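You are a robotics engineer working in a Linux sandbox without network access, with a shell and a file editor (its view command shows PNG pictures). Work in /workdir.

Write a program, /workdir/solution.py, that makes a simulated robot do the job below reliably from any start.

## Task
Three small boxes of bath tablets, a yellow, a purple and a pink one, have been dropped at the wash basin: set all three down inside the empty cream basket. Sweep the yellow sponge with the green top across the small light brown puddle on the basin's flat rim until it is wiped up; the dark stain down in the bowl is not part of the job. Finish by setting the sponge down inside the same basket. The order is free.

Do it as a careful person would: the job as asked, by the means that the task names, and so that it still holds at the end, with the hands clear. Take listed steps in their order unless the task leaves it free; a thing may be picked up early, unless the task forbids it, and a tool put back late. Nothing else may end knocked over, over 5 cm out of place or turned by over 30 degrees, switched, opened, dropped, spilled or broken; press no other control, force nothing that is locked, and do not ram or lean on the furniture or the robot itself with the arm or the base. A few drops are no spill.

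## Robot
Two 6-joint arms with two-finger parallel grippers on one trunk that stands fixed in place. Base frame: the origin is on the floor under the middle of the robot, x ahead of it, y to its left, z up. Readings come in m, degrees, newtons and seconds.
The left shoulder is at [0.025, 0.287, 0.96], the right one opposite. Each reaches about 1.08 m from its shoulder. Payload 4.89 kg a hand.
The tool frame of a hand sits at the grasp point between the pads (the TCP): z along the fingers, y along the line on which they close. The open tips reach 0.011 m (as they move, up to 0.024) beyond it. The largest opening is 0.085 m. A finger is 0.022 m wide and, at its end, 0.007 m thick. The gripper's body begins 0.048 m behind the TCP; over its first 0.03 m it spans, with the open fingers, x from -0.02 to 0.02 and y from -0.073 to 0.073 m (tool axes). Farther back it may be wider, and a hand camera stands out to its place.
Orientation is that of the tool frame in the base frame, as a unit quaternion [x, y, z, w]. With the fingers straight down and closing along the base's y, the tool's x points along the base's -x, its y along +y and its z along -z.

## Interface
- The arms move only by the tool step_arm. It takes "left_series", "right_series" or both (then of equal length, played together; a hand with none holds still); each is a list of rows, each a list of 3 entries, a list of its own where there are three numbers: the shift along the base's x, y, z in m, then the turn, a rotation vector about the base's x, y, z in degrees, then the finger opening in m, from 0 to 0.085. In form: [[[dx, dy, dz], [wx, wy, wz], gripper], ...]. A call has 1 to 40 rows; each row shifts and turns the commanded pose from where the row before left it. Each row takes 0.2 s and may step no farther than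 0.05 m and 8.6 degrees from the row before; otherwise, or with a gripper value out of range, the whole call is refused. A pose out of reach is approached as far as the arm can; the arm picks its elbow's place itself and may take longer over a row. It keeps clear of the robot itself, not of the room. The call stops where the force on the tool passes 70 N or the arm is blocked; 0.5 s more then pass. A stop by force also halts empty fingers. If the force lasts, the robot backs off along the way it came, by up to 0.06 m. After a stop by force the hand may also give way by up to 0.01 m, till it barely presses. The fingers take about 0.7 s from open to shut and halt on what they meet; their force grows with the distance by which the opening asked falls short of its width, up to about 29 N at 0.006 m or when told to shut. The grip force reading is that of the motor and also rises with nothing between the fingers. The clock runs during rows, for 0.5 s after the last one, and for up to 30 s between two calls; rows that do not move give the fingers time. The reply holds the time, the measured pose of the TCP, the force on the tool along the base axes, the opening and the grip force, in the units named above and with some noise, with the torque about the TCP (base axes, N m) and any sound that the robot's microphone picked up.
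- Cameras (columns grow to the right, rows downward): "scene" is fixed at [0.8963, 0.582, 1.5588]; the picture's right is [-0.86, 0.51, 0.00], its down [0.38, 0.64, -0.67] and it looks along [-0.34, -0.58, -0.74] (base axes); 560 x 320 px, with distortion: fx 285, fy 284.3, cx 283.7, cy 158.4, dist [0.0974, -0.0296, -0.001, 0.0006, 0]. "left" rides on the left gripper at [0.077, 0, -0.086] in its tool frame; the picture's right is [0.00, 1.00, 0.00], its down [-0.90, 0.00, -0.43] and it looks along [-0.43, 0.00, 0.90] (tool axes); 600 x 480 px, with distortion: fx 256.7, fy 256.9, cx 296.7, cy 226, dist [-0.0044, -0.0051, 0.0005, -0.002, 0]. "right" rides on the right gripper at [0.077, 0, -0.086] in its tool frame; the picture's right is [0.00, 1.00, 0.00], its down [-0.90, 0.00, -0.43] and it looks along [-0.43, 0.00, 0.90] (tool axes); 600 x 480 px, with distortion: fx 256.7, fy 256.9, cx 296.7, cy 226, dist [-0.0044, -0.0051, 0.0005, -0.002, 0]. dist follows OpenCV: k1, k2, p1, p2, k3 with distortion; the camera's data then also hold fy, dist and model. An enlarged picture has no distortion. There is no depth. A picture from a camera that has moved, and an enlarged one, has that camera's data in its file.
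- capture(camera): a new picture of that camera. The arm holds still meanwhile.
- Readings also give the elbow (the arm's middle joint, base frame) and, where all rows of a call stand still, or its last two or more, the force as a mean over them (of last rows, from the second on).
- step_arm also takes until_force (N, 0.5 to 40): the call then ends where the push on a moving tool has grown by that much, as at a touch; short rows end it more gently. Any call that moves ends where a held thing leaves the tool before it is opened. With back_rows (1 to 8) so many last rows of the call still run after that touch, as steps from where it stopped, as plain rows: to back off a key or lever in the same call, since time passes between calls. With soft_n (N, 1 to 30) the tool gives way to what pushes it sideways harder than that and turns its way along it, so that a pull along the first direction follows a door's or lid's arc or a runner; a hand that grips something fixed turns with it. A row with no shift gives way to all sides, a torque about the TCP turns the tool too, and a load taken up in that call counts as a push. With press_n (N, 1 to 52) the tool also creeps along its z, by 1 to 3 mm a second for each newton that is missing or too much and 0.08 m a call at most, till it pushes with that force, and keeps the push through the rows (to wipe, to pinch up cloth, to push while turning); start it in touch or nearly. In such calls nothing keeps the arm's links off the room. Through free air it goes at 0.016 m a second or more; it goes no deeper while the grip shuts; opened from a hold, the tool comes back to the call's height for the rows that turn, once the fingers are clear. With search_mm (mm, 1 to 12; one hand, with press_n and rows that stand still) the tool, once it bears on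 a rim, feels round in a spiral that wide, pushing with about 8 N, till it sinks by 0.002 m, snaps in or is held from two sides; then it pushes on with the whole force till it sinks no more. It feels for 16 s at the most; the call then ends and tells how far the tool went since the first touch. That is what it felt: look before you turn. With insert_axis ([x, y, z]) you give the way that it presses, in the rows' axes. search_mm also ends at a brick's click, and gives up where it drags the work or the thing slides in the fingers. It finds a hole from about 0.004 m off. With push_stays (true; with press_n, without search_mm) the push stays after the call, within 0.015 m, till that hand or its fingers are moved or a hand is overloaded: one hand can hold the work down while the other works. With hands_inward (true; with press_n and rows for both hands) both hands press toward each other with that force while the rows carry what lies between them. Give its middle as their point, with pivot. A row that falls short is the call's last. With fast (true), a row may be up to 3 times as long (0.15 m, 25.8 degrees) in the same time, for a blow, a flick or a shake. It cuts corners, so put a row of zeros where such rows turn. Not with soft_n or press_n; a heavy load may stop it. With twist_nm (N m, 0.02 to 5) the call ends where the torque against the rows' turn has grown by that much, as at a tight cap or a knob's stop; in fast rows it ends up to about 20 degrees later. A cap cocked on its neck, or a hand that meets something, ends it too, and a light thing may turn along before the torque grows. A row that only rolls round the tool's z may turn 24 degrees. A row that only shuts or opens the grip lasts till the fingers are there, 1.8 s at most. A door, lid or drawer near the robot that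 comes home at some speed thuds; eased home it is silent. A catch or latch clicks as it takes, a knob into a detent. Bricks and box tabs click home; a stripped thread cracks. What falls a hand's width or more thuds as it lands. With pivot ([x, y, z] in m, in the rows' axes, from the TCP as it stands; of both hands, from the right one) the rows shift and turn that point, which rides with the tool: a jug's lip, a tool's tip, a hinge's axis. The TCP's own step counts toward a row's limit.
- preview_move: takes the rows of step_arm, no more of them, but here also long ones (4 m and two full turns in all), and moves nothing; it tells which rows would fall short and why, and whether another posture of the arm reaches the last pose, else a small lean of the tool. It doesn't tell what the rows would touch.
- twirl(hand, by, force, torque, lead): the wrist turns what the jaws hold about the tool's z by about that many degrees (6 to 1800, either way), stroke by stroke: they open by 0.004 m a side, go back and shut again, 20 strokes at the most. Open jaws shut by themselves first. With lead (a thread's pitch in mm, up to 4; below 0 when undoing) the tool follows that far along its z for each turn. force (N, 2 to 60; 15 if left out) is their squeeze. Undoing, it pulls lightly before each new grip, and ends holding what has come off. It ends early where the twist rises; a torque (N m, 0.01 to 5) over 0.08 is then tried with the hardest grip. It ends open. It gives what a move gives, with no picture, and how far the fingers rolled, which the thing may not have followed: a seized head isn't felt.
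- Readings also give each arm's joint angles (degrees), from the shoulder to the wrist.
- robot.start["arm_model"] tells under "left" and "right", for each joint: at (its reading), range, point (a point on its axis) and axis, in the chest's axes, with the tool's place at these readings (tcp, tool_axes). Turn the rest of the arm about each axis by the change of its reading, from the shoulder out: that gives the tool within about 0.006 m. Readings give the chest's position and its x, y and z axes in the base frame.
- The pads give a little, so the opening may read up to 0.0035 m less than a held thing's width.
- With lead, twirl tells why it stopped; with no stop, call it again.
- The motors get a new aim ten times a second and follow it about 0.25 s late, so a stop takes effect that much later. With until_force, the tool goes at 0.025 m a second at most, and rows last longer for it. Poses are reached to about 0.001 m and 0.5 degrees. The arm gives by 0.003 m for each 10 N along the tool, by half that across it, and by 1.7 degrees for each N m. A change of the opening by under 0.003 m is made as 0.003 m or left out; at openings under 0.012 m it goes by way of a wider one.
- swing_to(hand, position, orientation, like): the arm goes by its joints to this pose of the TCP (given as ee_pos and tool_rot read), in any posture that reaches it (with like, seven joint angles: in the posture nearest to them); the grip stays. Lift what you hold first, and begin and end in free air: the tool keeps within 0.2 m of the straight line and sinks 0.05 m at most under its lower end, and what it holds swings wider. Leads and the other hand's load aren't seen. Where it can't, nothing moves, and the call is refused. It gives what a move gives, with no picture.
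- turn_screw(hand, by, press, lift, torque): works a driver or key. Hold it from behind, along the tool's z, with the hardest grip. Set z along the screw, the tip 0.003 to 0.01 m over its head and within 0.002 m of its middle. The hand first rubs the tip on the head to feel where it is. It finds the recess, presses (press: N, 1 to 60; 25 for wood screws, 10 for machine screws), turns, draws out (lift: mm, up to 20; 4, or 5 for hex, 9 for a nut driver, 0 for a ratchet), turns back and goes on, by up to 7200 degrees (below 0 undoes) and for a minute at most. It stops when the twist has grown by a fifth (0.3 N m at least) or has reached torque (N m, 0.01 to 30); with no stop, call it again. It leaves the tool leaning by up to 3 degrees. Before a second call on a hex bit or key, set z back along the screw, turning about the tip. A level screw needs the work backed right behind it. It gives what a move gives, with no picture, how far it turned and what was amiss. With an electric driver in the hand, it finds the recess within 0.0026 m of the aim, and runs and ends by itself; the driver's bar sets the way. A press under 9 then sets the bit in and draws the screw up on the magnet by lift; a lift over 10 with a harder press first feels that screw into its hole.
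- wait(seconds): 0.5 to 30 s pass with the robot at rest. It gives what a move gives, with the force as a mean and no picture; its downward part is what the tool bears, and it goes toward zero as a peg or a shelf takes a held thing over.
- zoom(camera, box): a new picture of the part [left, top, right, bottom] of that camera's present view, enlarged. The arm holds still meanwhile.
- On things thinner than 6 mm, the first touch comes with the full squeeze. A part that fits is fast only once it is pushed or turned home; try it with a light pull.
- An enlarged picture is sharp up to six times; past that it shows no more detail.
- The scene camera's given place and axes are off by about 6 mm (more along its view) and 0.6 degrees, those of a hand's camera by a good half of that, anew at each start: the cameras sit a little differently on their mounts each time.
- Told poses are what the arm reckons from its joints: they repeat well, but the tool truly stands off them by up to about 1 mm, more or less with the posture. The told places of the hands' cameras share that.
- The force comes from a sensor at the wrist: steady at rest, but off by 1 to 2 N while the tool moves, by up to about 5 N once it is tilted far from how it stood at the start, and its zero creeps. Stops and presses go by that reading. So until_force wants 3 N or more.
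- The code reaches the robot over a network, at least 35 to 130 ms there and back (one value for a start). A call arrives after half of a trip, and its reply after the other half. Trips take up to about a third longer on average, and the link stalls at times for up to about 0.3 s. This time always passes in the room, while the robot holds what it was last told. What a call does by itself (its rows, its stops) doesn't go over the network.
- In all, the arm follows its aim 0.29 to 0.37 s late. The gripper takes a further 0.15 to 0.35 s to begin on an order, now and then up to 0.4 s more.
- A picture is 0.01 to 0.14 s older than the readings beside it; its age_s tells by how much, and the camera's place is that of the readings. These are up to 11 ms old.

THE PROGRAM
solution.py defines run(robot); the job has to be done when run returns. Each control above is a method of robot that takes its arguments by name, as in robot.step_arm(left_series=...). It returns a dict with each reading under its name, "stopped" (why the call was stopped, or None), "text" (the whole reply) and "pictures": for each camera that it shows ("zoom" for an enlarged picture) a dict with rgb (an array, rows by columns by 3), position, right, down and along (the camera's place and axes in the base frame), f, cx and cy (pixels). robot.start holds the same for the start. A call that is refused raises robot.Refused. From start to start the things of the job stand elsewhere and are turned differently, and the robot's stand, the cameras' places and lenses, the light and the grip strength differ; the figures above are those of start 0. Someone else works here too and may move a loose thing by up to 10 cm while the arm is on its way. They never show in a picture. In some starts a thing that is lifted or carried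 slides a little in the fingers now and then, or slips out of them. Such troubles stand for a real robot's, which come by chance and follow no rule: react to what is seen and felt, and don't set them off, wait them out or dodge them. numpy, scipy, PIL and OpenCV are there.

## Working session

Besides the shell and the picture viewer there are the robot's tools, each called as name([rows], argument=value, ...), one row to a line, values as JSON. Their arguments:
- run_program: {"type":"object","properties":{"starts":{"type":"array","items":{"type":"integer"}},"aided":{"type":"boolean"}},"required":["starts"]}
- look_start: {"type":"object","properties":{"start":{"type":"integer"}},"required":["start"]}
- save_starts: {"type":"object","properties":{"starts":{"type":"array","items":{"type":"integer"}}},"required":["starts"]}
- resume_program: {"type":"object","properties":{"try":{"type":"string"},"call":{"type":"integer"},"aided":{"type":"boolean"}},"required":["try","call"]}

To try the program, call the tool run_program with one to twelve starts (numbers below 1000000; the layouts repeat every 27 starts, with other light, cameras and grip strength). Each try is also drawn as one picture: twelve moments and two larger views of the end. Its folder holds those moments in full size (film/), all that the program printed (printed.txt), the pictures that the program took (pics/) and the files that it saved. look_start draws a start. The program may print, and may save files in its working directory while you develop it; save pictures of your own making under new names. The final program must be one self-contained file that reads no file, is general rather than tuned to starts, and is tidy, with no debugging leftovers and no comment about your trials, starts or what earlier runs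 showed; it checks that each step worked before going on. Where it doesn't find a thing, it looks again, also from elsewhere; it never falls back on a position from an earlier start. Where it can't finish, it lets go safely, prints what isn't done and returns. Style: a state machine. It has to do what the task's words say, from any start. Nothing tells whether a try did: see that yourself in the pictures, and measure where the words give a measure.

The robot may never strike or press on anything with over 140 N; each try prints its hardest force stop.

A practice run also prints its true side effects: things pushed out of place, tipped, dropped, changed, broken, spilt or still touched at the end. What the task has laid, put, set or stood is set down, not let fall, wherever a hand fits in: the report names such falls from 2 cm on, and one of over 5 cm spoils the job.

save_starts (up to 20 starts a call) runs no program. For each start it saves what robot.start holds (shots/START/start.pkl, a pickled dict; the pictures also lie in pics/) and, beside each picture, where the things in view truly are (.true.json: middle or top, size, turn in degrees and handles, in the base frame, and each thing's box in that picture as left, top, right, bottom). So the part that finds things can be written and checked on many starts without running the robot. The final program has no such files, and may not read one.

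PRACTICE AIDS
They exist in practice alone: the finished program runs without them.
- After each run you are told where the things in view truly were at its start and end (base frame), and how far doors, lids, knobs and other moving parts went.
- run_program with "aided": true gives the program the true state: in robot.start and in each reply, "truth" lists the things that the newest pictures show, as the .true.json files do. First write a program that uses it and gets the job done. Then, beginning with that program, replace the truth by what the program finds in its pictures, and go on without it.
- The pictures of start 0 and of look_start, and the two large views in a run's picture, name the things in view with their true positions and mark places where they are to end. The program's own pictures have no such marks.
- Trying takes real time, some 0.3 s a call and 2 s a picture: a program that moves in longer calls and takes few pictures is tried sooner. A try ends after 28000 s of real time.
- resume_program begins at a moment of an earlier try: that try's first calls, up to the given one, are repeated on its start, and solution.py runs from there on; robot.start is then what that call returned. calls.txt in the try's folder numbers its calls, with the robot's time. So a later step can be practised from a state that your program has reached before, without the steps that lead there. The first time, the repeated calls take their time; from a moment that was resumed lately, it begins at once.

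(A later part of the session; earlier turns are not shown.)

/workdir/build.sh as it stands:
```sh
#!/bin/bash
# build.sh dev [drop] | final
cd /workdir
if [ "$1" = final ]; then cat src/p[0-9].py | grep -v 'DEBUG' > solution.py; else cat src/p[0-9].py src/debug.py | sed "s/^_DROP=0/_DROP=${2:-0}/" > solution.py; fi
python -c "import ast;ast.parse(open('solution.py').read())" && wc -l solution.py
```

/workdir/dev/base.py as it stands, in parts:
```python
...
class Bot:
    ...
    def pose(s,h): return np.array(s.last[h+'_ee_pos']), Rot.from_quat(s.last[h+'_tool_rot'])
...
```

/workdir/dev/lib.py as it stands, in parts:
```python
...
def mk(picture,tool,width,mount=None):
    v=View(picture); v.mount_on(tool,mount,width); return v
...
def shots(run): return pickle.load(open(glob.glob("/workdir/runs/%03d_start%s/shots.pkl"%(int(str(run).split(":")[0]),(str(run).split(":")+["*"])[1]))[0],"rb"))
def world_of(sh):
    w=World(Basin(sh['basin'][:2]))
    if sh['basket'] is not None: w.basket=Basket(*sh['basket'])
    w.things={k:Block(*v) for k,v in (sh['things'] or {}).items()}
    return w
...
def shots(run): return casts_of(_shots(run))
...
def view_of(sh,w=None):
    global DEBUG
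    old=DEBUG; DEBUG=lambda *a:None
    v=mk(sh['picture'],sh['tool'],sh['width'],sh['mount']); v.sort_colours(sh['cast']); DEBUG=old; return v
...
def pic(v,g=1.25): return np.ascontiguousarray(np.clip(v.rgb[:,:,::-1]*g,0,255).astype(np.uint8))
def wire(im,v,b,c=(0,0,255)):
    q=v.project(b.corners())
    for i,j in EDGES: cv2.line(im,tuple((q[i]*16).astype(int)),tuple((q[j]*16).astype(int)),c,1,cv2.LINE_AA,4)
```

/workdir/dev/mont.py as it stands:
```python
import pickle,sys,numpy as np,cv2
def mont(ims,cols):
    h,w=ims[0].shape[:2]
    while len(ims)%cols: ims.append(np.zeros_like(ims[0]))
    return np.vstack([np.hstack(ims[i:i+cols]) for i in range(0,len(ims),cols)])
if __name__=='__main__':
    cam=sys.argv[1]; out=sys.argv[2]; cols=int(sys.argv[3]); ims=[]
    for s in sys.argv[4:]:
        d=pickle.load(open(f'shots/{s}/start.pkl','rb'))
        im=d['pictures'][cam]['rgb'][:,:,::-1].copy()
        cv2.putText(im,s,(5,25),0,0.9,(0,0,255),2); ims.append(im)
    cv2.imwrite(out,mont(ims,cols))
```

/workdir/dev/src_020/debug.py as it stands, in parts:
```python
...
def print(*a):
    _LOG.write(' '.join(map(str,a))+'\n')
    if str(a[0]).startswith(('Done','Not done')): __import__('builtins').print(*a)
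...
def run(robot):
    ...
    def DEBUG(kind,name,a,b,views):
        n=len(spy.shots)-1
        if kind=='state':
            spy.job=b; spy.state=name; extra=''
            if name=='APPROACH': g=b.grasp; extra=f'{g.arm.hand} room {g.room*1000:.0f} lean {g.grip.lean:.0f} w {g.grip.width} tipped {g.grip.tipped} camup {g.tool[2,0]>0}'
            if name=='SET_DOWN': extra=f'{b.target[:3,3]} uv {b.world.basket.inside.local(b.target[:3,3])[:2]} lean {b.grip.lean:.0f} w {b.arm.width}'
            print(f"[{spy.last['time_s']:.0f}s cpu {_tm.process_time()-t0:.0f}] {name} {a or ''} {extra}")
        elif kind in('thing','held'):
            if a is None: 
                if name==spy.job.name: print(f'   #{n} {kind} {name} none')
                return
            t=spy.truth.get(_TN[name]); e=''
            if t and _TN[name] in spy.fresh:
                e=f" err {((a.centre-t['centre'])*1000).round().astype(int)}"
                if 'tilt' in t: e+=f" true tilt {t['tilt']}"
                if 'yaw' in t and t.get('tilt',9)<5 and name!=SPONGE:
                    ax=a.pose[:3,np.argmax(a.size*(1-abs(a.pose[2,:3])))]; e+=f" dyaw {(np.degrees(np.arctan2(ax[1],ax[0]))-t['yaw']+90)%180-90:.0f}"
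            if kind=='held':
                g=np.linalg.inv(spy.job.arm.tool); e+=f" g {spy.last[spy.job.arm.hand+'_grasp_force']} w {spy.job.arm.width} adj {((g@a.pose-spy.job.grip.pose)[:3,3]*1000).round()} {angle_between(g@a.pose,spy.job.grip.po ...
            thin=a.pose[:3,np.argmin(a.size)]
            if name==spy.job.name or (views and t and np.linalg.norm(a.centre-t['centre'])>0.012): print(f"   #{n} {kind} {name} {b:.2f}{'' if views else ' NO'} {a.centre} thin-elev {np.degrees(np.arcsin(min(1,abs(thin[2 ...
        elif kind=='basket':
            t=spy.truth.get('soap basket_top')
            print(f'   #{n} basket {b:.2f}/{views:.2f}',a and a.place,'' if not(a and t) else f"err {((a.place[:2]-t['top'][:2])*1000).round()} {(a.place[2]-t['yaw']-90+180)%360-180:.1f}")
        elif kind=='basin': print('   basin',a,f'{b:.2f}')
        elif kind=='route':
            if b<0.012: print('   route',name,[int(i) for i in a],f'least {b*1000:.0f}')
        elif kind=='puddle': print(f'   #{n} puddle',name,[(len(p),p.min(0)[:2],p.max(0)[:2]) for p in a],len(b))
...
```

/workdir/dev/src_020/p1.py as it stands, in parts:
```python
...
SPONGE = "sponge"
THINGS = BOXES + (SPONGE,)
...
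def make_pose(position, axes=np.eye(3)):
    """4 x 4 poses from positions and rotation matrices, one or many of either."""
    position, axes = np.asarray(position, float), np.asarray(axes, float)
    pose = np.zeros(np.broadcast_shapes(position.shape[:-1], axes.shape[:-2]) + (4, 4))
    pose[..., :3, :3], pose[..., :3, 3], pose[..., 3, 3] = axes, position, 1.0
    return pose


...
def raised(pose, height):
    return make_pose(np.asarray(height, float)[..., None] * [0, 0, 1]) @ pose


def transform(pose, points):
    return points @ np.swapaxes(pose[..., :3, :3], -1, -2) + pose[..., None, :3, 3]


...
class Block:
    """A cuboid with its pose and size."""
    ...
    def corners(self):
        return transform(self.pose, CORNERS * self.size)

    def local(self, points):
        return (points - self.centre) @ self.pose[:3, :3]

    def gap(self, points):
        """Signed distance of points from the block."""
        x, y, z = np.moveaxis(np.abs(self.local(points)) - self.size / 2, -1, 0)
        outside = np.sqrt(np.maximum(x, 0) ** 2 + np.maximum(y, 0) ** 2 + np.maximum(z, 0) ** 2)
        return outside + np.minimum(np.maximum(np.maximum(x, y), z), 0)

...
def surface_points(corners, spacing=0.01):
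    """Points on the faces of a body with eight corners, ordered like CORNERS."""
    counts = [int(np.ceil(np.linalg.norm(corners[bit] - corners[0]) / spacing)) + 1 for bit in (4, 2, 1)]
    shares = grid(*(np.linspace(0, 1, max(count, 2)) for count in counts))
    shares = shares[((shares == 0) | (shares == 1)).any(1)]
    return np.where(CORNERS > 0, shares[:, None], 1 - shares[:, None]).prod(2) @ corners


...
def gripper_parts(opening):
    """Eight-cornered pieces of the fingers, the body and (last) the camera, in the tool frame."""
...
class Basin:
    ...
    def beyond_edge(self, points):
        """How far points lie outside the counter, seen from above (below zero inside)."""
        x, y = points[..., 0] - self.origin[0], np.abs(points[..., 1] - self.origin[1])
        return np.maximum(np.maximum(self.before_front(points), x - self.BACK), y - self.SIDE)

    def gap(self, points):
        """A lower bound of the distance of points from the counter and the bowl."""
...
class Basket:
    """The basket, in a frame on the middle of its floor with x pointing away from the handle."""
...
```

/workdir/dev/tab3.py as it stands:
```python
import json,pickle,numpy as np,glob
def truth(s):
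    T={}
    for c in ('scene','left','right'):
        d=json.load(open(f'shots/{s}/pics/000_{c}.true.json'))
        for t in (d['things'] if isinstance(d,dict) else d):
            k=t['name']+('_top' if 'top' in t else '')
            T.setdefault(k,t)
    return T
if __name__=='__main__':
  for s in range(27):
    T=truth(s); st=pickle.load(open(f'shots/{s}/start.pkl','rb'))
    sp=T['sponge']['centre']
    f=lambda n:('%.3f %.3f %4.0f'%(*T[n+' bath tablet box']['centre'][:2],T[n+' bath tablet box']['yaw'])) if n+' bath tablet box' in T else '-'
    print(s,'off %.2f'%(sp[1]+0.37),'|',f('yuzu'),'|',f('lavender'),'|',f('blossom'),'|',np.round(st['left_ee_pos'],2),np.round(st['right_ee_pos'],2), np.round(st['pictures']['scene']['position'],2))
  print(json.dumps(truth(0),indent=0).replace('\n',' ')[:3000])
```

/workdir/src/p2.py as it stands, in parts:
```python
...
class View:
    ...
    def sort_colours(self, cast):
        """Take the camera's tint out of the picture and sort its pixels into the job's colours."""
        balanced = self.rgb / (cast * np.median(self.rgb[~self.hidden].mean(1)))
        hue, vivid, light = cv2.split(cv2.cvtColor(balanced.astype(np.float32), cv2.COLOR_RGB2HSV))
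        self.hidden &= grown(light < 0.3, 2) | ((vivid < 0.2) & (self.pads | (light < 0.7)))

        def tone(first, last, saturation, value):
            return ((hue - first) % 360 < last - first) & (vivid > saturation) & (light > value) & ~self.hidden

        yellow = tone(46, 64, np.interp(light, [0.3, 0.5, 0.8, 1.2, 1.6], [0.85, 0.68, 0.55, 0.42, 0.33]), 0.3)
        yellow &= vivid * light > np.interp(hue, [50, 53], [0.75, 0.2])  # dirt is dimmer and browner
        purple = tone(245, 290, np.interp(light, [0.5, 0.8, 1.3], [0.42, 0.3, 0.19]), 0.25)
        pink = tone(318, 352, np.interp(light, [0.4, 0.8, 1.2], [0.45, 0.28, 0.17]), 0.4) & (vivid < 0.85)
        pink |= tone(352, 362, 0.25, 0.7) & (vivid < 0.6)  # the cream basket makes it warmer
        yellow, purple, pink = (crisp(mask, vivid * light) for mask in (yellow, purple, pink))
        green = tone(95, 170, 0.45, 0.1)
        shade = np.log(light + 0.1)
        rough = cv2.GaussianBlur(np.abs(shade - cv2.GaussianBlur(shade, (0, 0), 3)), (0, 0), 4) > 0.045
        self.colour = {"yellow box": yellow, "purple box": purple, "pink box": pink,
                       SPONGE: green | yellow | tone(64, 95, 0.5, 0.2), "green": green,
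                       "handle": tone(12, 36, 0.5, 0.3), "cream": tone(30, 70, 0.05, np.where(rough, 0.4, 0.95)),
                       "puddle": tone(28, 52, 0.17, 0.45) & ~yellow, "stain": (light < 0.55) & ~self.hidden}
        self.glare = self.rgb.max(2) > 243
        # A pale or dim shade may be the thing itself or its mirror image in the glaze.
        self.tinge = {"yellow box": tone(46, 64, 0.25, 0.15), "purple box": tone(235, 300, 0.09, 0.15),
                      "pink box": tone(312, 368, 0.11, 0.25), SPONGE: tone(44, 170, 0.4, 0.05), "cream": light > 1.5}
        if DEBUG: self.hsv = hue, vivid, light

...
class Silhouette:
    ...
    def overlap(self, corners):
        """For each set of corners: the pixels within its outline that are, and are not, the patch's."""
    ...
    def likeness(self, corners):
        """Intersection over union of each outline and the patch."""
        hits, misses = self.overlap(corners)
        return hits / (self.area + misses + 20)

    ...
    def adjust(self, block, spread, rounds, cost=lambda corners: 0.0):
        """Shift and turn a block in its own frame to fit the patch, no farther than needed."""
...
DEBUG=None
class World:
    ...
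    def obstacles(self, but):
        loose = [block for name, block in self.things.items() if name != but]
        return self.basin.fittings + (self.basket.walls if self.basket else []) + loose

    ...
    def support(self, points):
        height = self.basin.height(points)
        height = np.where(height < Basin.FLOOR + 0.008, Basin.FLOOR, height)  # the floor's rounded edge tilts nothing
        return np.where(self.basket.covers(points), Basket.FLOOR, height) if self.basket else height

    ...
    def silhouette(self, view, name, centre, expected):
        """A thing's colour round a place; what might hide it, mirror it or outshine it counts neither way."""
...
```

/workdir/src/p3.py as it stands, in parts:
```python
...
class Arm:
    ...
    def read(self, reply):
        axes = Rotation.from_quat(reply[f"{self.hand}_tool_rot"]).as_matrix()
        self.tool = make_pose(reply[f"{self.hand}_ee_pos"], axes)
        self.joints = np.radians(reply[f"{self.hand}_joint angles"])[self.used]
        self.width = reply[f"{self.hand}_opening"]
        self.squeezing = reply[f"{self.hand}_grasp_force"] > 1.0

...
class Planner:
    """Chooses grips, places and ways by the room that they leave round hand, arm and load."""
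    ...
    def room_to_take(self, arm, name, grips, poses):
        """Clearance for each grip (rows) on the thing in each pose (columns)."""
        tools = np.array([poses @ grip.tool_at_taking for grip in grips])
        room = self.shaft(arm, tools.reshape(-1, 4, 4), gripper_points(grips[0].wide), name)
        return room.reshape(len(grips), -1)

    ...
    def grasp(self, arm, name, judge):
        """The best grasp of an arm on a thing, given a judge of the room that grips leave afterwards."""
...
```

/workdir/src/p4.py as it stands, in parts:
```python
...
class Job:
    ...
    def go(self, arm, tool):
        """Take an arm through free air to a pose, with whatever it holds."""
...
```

View /workdir/dev/m1.png

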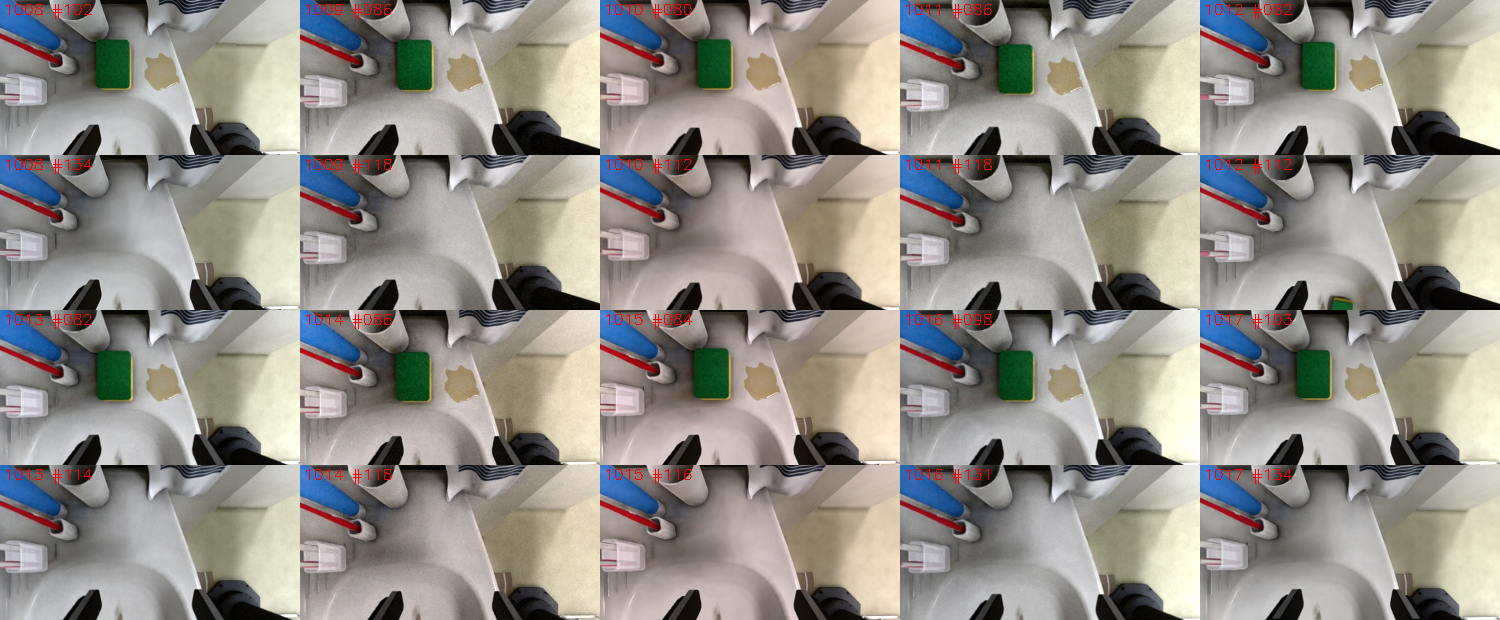

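```bash
cd /workdir && sed -n 36,52p runs/022_start1014/log.txt | cut -c1-170; echo; sed -n 36,52p runs/022_start1015/log.txt | cut -c1-170; python dev/show.py 22:1014:15 16 17 22:1015:16 17 18
```

```text
[96s cpu 11] APPROACH yellow box left room 12 lean 0 w 0.06 tipped 0 camup False
   #13 thing yellow box 0.97 [ 0.819 -0.022  0.673] thin-elev 0
[106s cpu 11] GRASP yellow box 
   #14 thing yellow box 0.95 [ 0.819 -0.021  0.673] thin-elev 0
   #15 held yellow box 0.97 [ 0.821 -0.022  0.755] thin-elev 2 g 5.4 w 0.0552 adj [ 0. -1.  3.] 2
[116s cpu 12] CARRY yellow box 
   #16 held yellow box 0.90 [0.835 0.228 0.913] thin-elev 20 g 5.1 w 0.0552 adj [-4. -0. -5.] 20
   #16 basket 0.93/0.92 [0.773 0.255 5.755] 
[126s cpu 12] CARRY yellow box 
   #17 held yellow box 0.94 [0.835 0.239 0.908] thin-elev 15 g 5.3 w 0.0552 adj [7. 0. 2.] 15
   #17 basket 0.92/0.91 [0.771 0.256 6.433] 
[129s cpu 13] CARRY yellow box 
   #18 held yellow box 0.99 [0.835 0.231 0.909] thin-elev 0 g 5.2 w 0.0552 adj [-0.  0. -0.] 0
   #18 basket 0.94/0.93 [0.772 0.254 5.529] 
[133s cpu 14] SET_DOWN yellow box [0.836 0.232 0.823] uv [ 0.059 -0.03 ] lean 6 w 0.0552
   .. touch at [0.8371, 0.2262, 0.8488] g 5.7 dz 2
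   #19 thing yellow box 0.95 [0.836 0.232 0.825] thin-elev 0

[104s cpu 9] APPROACH pink box left room 12 lean 38 w 0.06 tipped 0 camup True
   #13 thing pink box 0.97 [ 0.854 -0.24   0.673] thin-elev 0
[106s cpu 9] GRASP pink box 
   #14 thing pink box 0.97 [ 0.854 -0.241  0.673] thin-elev 0
   #15 held pink box 0.96 [ 0.855 -0.242  0.759] thin-elev 1 g 5.8 w 0.0553 adj [0. 0. 1.] 1
[116s cpu 10] CARRY pink box 
   route left [0, 4, 9] least 12
   #16 held pink box 0.92 [0.832 0.233 0.907] thin-elev 0 g 4.2 w 0.0556 adj [0. 0. 0.] 0
   #16 basket 0.89/0.84 [0.773 0.261 6.575] 
   route left [0, 9] least 12
[139s cpu 11] SET_DOWN pink box [0.832 0.233 0.823] uv [ 0.054 -0.027] lean 39 w 0.0556
   .. touch at [0.8321, 0.2308, 0.85] g 3.9 dz 7
   #17 held pink box 0.91 [0.832 0.233 0.83 ] thin-elev 0 g 3.9 w 0.0556 adj [-1.  0. -0.] 0
   #18 thing pink box 0.94 [0.832 0.228 0.823] thin-elev 0
[150s cpu 11] CHOOSE pink box 
   #19 thing sponge 0.98 [ 0.752 -0.472  0.806] thin-elev 90
   #19 puddle rim [(1006, array([ 0.615, -0.502]), array([ 0.687, -0.426])), (74, array([ 0.805, -0.458]), array([ 0.817, -0.432]))] 17320
```

View /workdir/dev/m1.png

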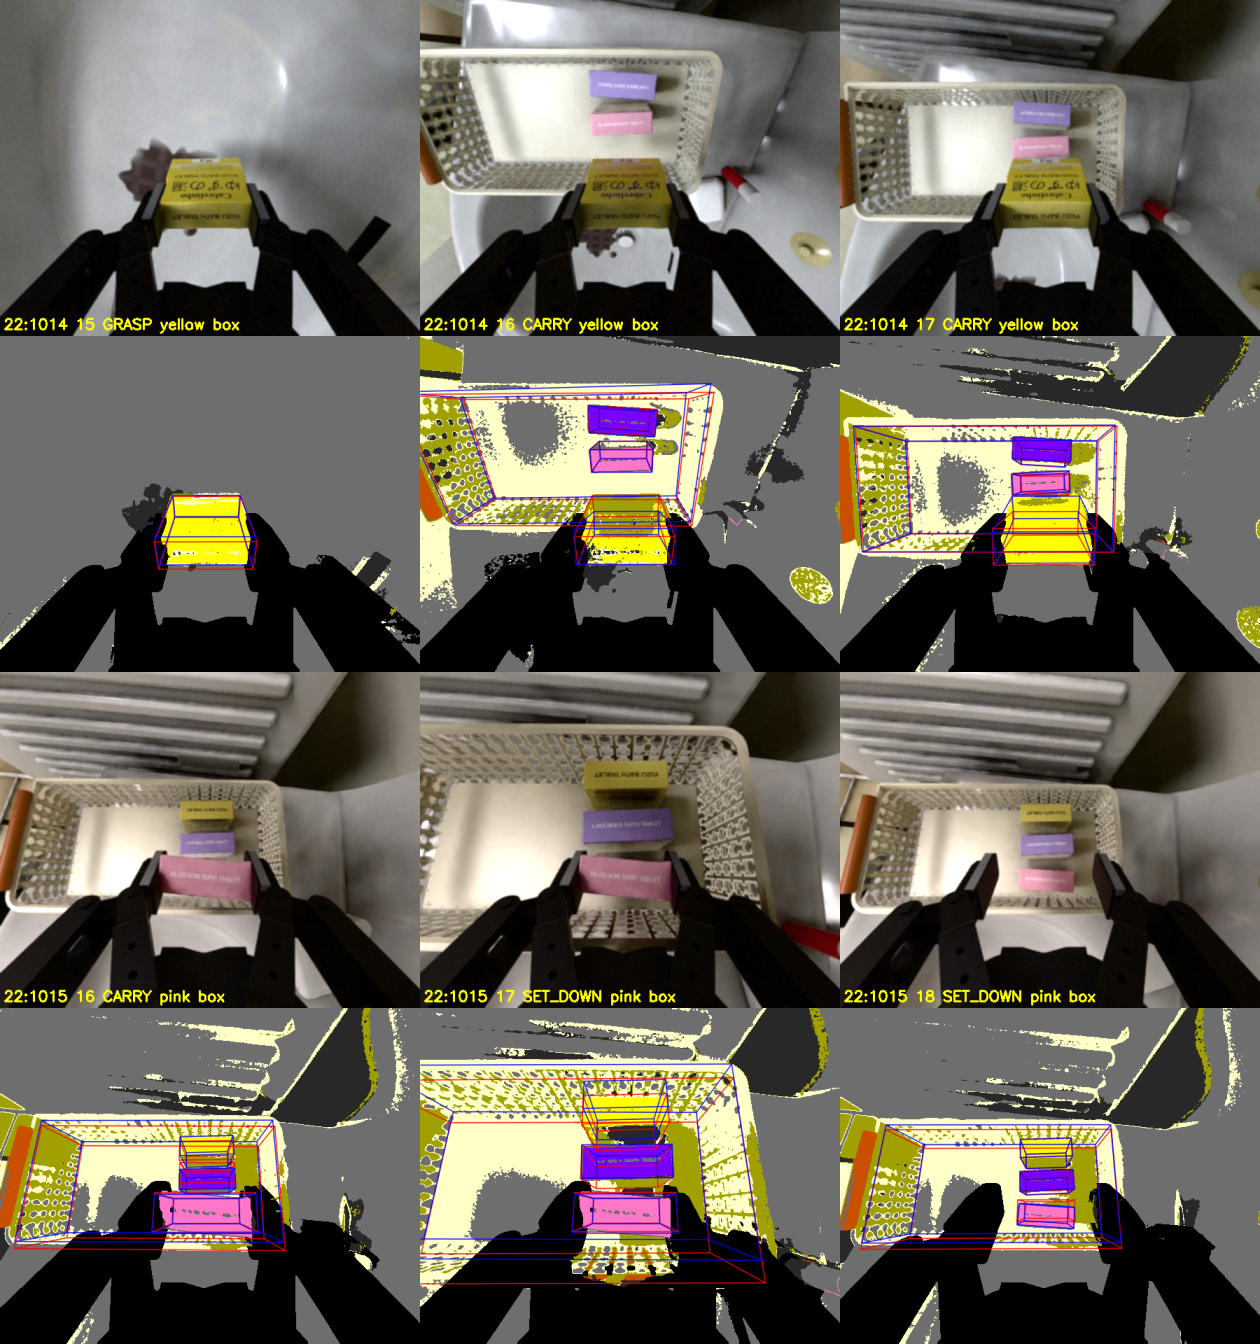

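```bash
cd /workdir && grep -n "basket\|SET_DOWN\|touch\|APPROACH" runs/022_start1015/log.txt | cut -c1-150 | head -30; grep -n "left" runs/022_start1015/calls.txt | sed -n 50,62p | cut -c1-200
```

```text
3:   #0 basket 0.91/0.91 [0.775 0.254 6.356] 
7:[10s cpu 3] APPROACH yellow box left room 10 lean 30 w 0.06 tipped 0 camup False
14:   #5 basket 0.96/0.96 [0.773 0.258 6.594] 
15:[38s cpu 4] SET_DOWN yellow box [0.825 0.297 0.823] uv [0.054 0.037] lean 30 w 0.0556
16:   .. touch at [0.8251, 0.2938, 0.8456] g 6.0 dz 1
20:[49s cpu 5] APPROACH purple box left room 11 lean 22 w 0.06 tipped 0 camup False
27:   #10 basket 0.92/0.88 [0.771 0.258 6.857] 
28:[83s cpu 7] SET_DOWN purple box [0.828 0.262 0.823] uv [0.054 0.002] lean 22 w 0.0553
29:   .. touch at [0.8294, 0.2585, 0.8482] g 5.9 dz 1
33:[94s cpu 8] APPROACH pink box left room 12 lean 38 w 0.06 tipped 0 camup True
36:[104s cpu 9] APPROACH pink box left room 12 lean 38 w 0.06 tipped 0 camup True
44:   #16 basket 0.89/0.84 [0.773 0.261 6.575] 
46:[139s cpu 11] SET_DOWN pink box [0.832 0.233 0.823] uv [ 0.054 -0.027] lean 39 w 0.0556
47:   .. touch at [0.8321, 0.2308, 0.85] g 3.9 dz 7
54:[163s cpu 13] APPROACH sponge right room 6 lean 38 w 0.064 tipped 0 camup True
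62:   .. touch at [0.7112, -0.4493, 0.8246] g 5.9
66:[218s cpu 16] SET_DOWN sponge [0.733 0.009 0.659] uv [-0.069 -0.239] lean 42 w 0.0437
67:   .. touch at [0.7376, 0.0009, 0.678] g 6.0 dz -5
73:[238s cpu 17] APPROACH sponge left room 9 lean 16 w 0.064 tipped 0 camup True
76:[252s cpu 18] APPROACH sponge left room 9 lean 16 w 0.064 tipped 0 camup True
83:   #31 basket 0.86/0.80 [0.776 0.259 6.619] 
84:[274s cpu 20] SET_DOWN sponge [0.723 0.248 0.809] uv [-0.052 -0.   ] lean 20 w 0.0437
85:   .. touch at [0.7256, 0.2413, 0.8354] g 5.2 dz -7
89:   #33 basket 0.89/0.85 [0.774 0.258 6.376] 
90:   #33 basket 0.88/0.88 [0.774 0.258 6.372] 
91:Done: the rim is dry and all lies in the basket.
```

```bash
cd /workdir && python - <<'E'
exec(open('/workdir/dev/lib.py').read())
S=shots('22:1015'); sh=S[17]; w=world_of(sh); print(sh['basket'], sh['tool'])
B=Basket(0.775,0.255,6)
for k,part in enumerate(gripper_parts(sh['width'])):
    P=transform(sh['tool'],surface_points(part,0.004))
    g=[(b.gap(P).min(),i,b.gap(P).argmin()) for i,b in enumerate(B.walls)]
    m=min(g); print(k,f'{m[0]*1000:.1f} wall {m[1]}',surface_points(part,0.004)[m[2]],B.inside.local(P[m[2]]))
E
ls runs/022_start1015/film; sed -n 55,64p runs/022_start1015/calls.txt | cut -c1-260
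```

```text
[0.775 0.254 6.356] [[-0.086  0.994 -0.061  0.832]
 [ 0.779  0.106  0.618  0.231]
 [ 0.621  0.005 -0.783  0.85 ]
 [ 0.     0.     0.     1.   ]]
0 27.8 wall 3 [-0.011  0.028  0.004] [ 0.082 -0.036  0.014]
1 13.3 wall 3 [-0.012  0.028 -0.018] [ 0.082 -0.051  0.03 ]
2 5.9 wall 3 [-0.016  0.028 -0.025] [ 0.082 -0.058  0.033]
3 4.3 wall 3 [-0.016  0.027 -0.029] [ 0.081 -0.061  0.036]
4 41.4 wall 3 [-0.019  0.019 -0.073] [ 0.073 -0.09   0.069]
5 27.7 wall 3 [-0.011 -0.04   0.004] [ 0.014 -0.036  0.013]
6 13.3 wall 3 [-0.012 -0.042 -0.018] [ 0.012 -0.051  0.03 ]
7 5.7 wall 3 [-0.016 -0.06  -0.025] [-0.006 -0.058  0.033]
8 3.9 wall 3 [-0.016 -0.061 -0.029] [-0.006 -0.061  0.036]
9 41.0 wall 3 [-0.019 -0.07  -0.073] [-0.016 -0.09   0.069]
10 16.4 wall 3 [-0.02  -0.02  -0.048] [ 0.034 -0.076  0.049]
11 51.9 wall 3 [-0.026 -0.034 -0.084] [ 0.02  -0.103  0.073]
12 97.4 wall 3 [ 0.045 -0.017 -0.102] [ 0.037 -0.058  0.131]
00_0s.png
01_23s.png
02_41s.png
03_63s.png
04_86s.png
05_106s.png
06_122s.png
07_148s.png
08_177s.png
09_218s.png
10_261s.png
11_297s.png
55 144.8 s step_arm
56 144.9 s capture
57 147.6 s step_arm
58 150.2 s step_arm
59 150.2 s capture
60 155.5 s step_arm
61 160.7 s step_arm
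62 163.3 s step_arm
63 163.3 s capture
64 166.7 s step_arm
```

```bash
cd /workdir && python - <<'E'
exec(open('/workdir/dev/lib.py').read())
S=shots('22:1014'); sh=S[16]; w=world_of(sh); v=view_of(sh); DEBUG=lambda *a:None
exp=Block(sh['tool']@sh['grip'][0],sh['grip'][1]); n='yellow box'
s=w.silhouette(v,n,exp.centre,exp); print(s.area,s.overlap(exp.corners()[None]).T,s.likeness(exp.corners()[None]),s.adjust(exp,[0.005,0.002,0.005,0,5,0],14)[1])
im=pic(v); m=np.full_like(im,90); m[v.tinge[n]]=(0,120,120); m[v.colour[n]]=(0,255,255); m[v.hidden]=0; wire(m,v,exp)
v2=mk(sh['picture'],sh['tool'],sh['width'],sh['mount']); v2.sort_colours(sh['cast'])
for y in range(222,330,8): print(y,v2.rgb[y,285].round(),[round(float(x[y,285]),2) for x in v2.hsv])
cv2.imwrite('dev/m1.png',cv2.resize(np.hstack([im[190:360,190:410],m[190:360,190:410]]),None,fx=2.5,fy=2.5))
E
```

```text
5454.000066529638 [[5452.877 2187.623]] [0.712] 0.8765665133858158
222 [179. 177. 164.] [53.35, 0.09, 1.6]
230 [114.  96.  93.] [11.19, 0.19, 1.02]
238 [102.  85.  64.] [33.46, 0.38, 0.92]
246 [109.  89.  32.] [43.86, 0.71, 0.98]
254 [99. 84. 19.] [48.48, 0.81, 0.89]
262 [61. 50. 14.] [45.07, 0.76, 0.55]
270 [79. 68. 32.] [45.61, 0.6, 0.71]
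278 [58. 47. 28.] [37.57, 0.52, 0.52]
286 [90. 80. 24.] [51.11, 0.73, 0.81]
294 [75. 71. 25.] [54.64, 0.68, 0.68]
302 [65. 61. 20.] [54.61, 0.7, 0.59]
310 [61. 57. 20.] [54.32, 0.68, 0.55]
318 [73. 68. 24.] [53.18, 0.67, 0.66]
326 [127. 130. 126.] [85.55, 0.03, 1.16]
```

View /workdir/dev/m1.png

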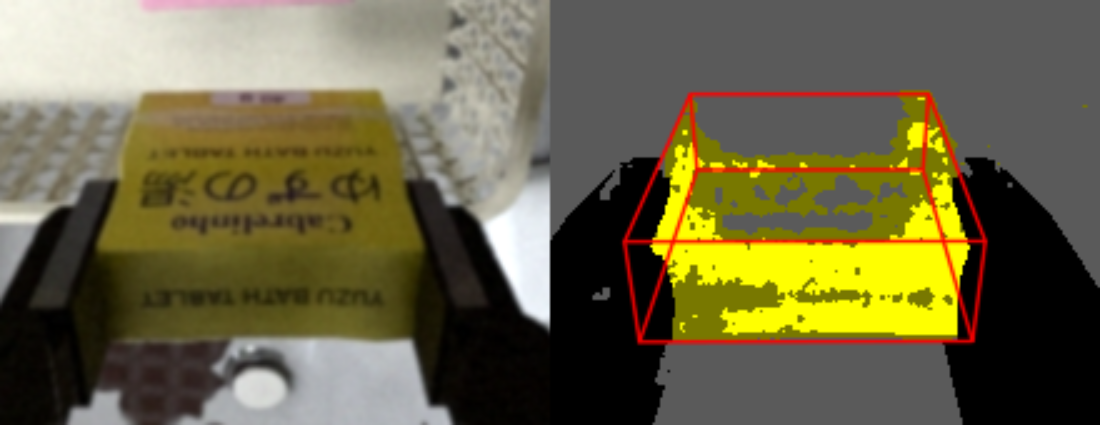

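```bash
cd /workdir && cp src/p2.py /tmp/p2_before.py && python - <<'E'
def sub(f,a,b,n=1):
    s=open(f).read(); assert s.count(a)==n,(f,a,s.count(a)); open(f,'w').write(s.replace(a,b))
sub('src/p2.py','''        # A pale or dim shade may be the thing itself or its mirror image in the glaze.
        self.tinge = {"yellow box": tone(46, 64, 0.25, 0.15), "purple box": tone(235, 300, 0.09, 0.15),
                      "pink box": tone(312, 368, 0.11, 0.25), SPONGE: tone(44, 170, 0.4, 0.05), "cream": light > 1.5}
''','''        # A near shade may be the thing, tinted by what it mirrors, or its own mirror image in the glaze.
        self.tinge = {"yellow box": tone(46, 64, 0.25, 0.15) | tone(25, 70, 0.35, 0.4),
                      "purple box": tone(235, 300, 0.09, 0.15) | tone(235, 320, 0.15, 0.4),
                      "pink box": tone(312, 368, 0.11, 0.25) | tone(295, 380, 0.25, 0.55),
                      SPONGE: tone(44, 170, 0.4, 0.05), "cream": light > 1.5}
''')
E
ALL=$(cat dev/all.txt); A=$(echo $ALL | cut -d' ' -f1-16); B=$(echo $ALL | cut -d' ' -f17-)
export OMP_NUM_THREADS=1
(python dev/b4.py $A > /tmp/b4a2.txt &  python dev/b4.py $B > /tmp/b4b2.txt; wait)
f(){ grep -v "basket\|RECOVER\|held sponge" | cut -c1-75; }
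cat /tmp/b4a.txt /tmp/b4b.txt | f > /tmp/o1; cat /tmp/b4a2.txt /tmp/b4b2.txt | f > /tmp/o2; diff /tmp/o1 /tmp/o2 | grep '^[<>]' | head -60
```

```text
< 16:4 4 GRASP thing pink box 0.57 True err [-15.  -7. -19.] [0.06  0.06  0.0
< 16:6 18 CARRY held yellow box 0.91 True err [-0. -3.  3.] [0.022 0.06  0.06
< 17:105 2 APPROACH thing pink box 0.55 True err [10.  3.  0.] [0.06  0.022 0
< ('thing', False) 494 err p50/90/max [ 1.8  4.3 25.4] val p2/10/50 [0.804 0.
< ('thing', True) 307 err p50/90/max [ 1.4  2.6 10.4] val p2/10/50 [0.865 0.9
< ('held', True) 196 err p50/90/max [ 2.1  4.8 36.5] val p2/10/50 [0.912 0.92
< ('held', False) 6 err p50/90/max [2.  6.  7.2] val p2/10/50 [0.794 0.801 0.
> ('thing', False) 495 err p50/90/max [ 1.8  4.  25.4] val p2/10/50 [0.802 0.
> ('thing', True) 307 err p50/90/max [ 1.3  2.7 10.4] val p2/10/50 [0.867 0.9
> ('held', True) 196 err p50/90/max [ 2.1  4.8 36.5] val p2/10/50 [0.916 0.93
> ('held', False) 6 err p50/90/max [2.  5.8 6.7] val p2/10/50 [0.794 0.801 0.
< 19:131 24 GRASP thing pink box 0.71 True err [-0. -1. -1.] [0.06  0.022 0.0
> 19:131 24 GRASP thing pink box 0.70 True err [-0. -1. -1.] [0.06  0.022 0.0
< 19:131 36 CARRY thing pink box 0.72 True err [ -4.  23. -21.] [0.06  0.06  
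> 19:131 36 CARRY thing pink box 0.72 True err [ -4.  22. -21.] [0.06  0.06  
< ('thing', False) 571 err p50/90/max [ 1.7  3.7 56.4] val p2/10/50 [0.683 0.
< ('thing', True) 327 err p50/90/max [ 1.4  2.7 20.4] val p2/10/50 [0.864 0.9
> ('thing', False) 571 err p50/90/max [ 1.7  3.7 56.4] val p2/10/50 [0.684 0.
> ('thing', True) 327 err p50/90/max [ 1.3  2.6 20.4] val p2/10/50 [0.868 0.9
< ('held', False) 33 err p50/90/max [ 8.3 62.5 72.6] val p2/10/50 [0.629 0.7 
> ('held', False) 33 err p50/90/max [15.6 62.5 72.6] val p2/10/50 [0.629 0.70
```

```bash
cd /workdir && python - <<'E'
def sub(f,a,b,n=1):
    s=open(f).read(); assert s.count(a)==n,(f,a,s.count(a)); open(f,'w').write(s.replace(a,b))
sub('src/debug.py','''_DROP=0
''','''_DROP=0
_SHIFT=0
def _shift(spy,j,state):
    w,r=j.world,spy.rng; done=spy.__dict__.setdefault('shifted',set())
    def step(lo,hi):
        a=r.uniform(0,2*np.pi); return r.uniform(lo,hi)*np.array([np.cos(a),np.sin(a),0])
    if state in('PLAN','GRASP') and (j.name,state) not in done:
        done.add((j.name,state)); b=w.things[j.name]
        if r.random()<0.4:
            for _ in range(200):
                d=step(0.02,0.1 if state=='PLAN' else 0.05); c=Block(make_pose(d)@b.pose,b.size); k=c.corners()
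                ok=np.abs(w.support(k)-w.support(b.centre)).max()<0.003 and w.basin.beyond_edge(k).max()<0 and min(o.gap(k).min() for o in w.obstacles(j.name))>0.01
                if ok and state=='GRASP': ok=j.planner.room_to_take(j.arm,j.name,[j.grasp.grip],(make_pose(d)@j.grasp.tool@np.linalg.inv(j.grasp.grip.tool_at_taking))[None])[0,0]>0.003
                if ok:
                    w.things[j.name]=c; print('   !! TEST SHIFT',state,j.name,d)
                    if state=='GRASP': j.grasp.tool=make_pose(d)@j.grasp.tool; j.go(j.arm,raised(j.grasp.tool,Planner.HOVER))
                    break
    if state=='CARRY' and j.target is None and j.arm.hand=='left' and not j.basket_checked and ('basket',j.name) not in done:
        done.add(('basket',j.name))
        if r.random()<0.35:
            d=step(0.015,0.07); old=w.basket; new=Basket(*(old.place+d+[0,0,r.uniform(-10,10)]))
            for n in list(filter(w.in_basket,THINGS)): w.things[n]=Block(new.pose@np.linalg.inv(old.pose)@w.things[n].pose,w.things[n].size)
            w.basket=new; print('   !! TEST SHIFT basket',new.place-old.place)
''')
sub('src/debug.py','''            spy.job=b; spy.state=name; extra=''
''','''            spy.job=b; spy.state=name; extra=''
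            if _SHIFT: _shift(spy,b,name)
''')
sub('build.sh','''sed "s/^_DROP=0/_DROP=${2:-0}/"''','''sed "s/^_DROP=0/_DROP=${2:-0}/; s/^_SHIFT=0/_SHIFT=${3:-0}/"''')
E
./build.sh dev 0 1
```

```text
1595 solution.py
```

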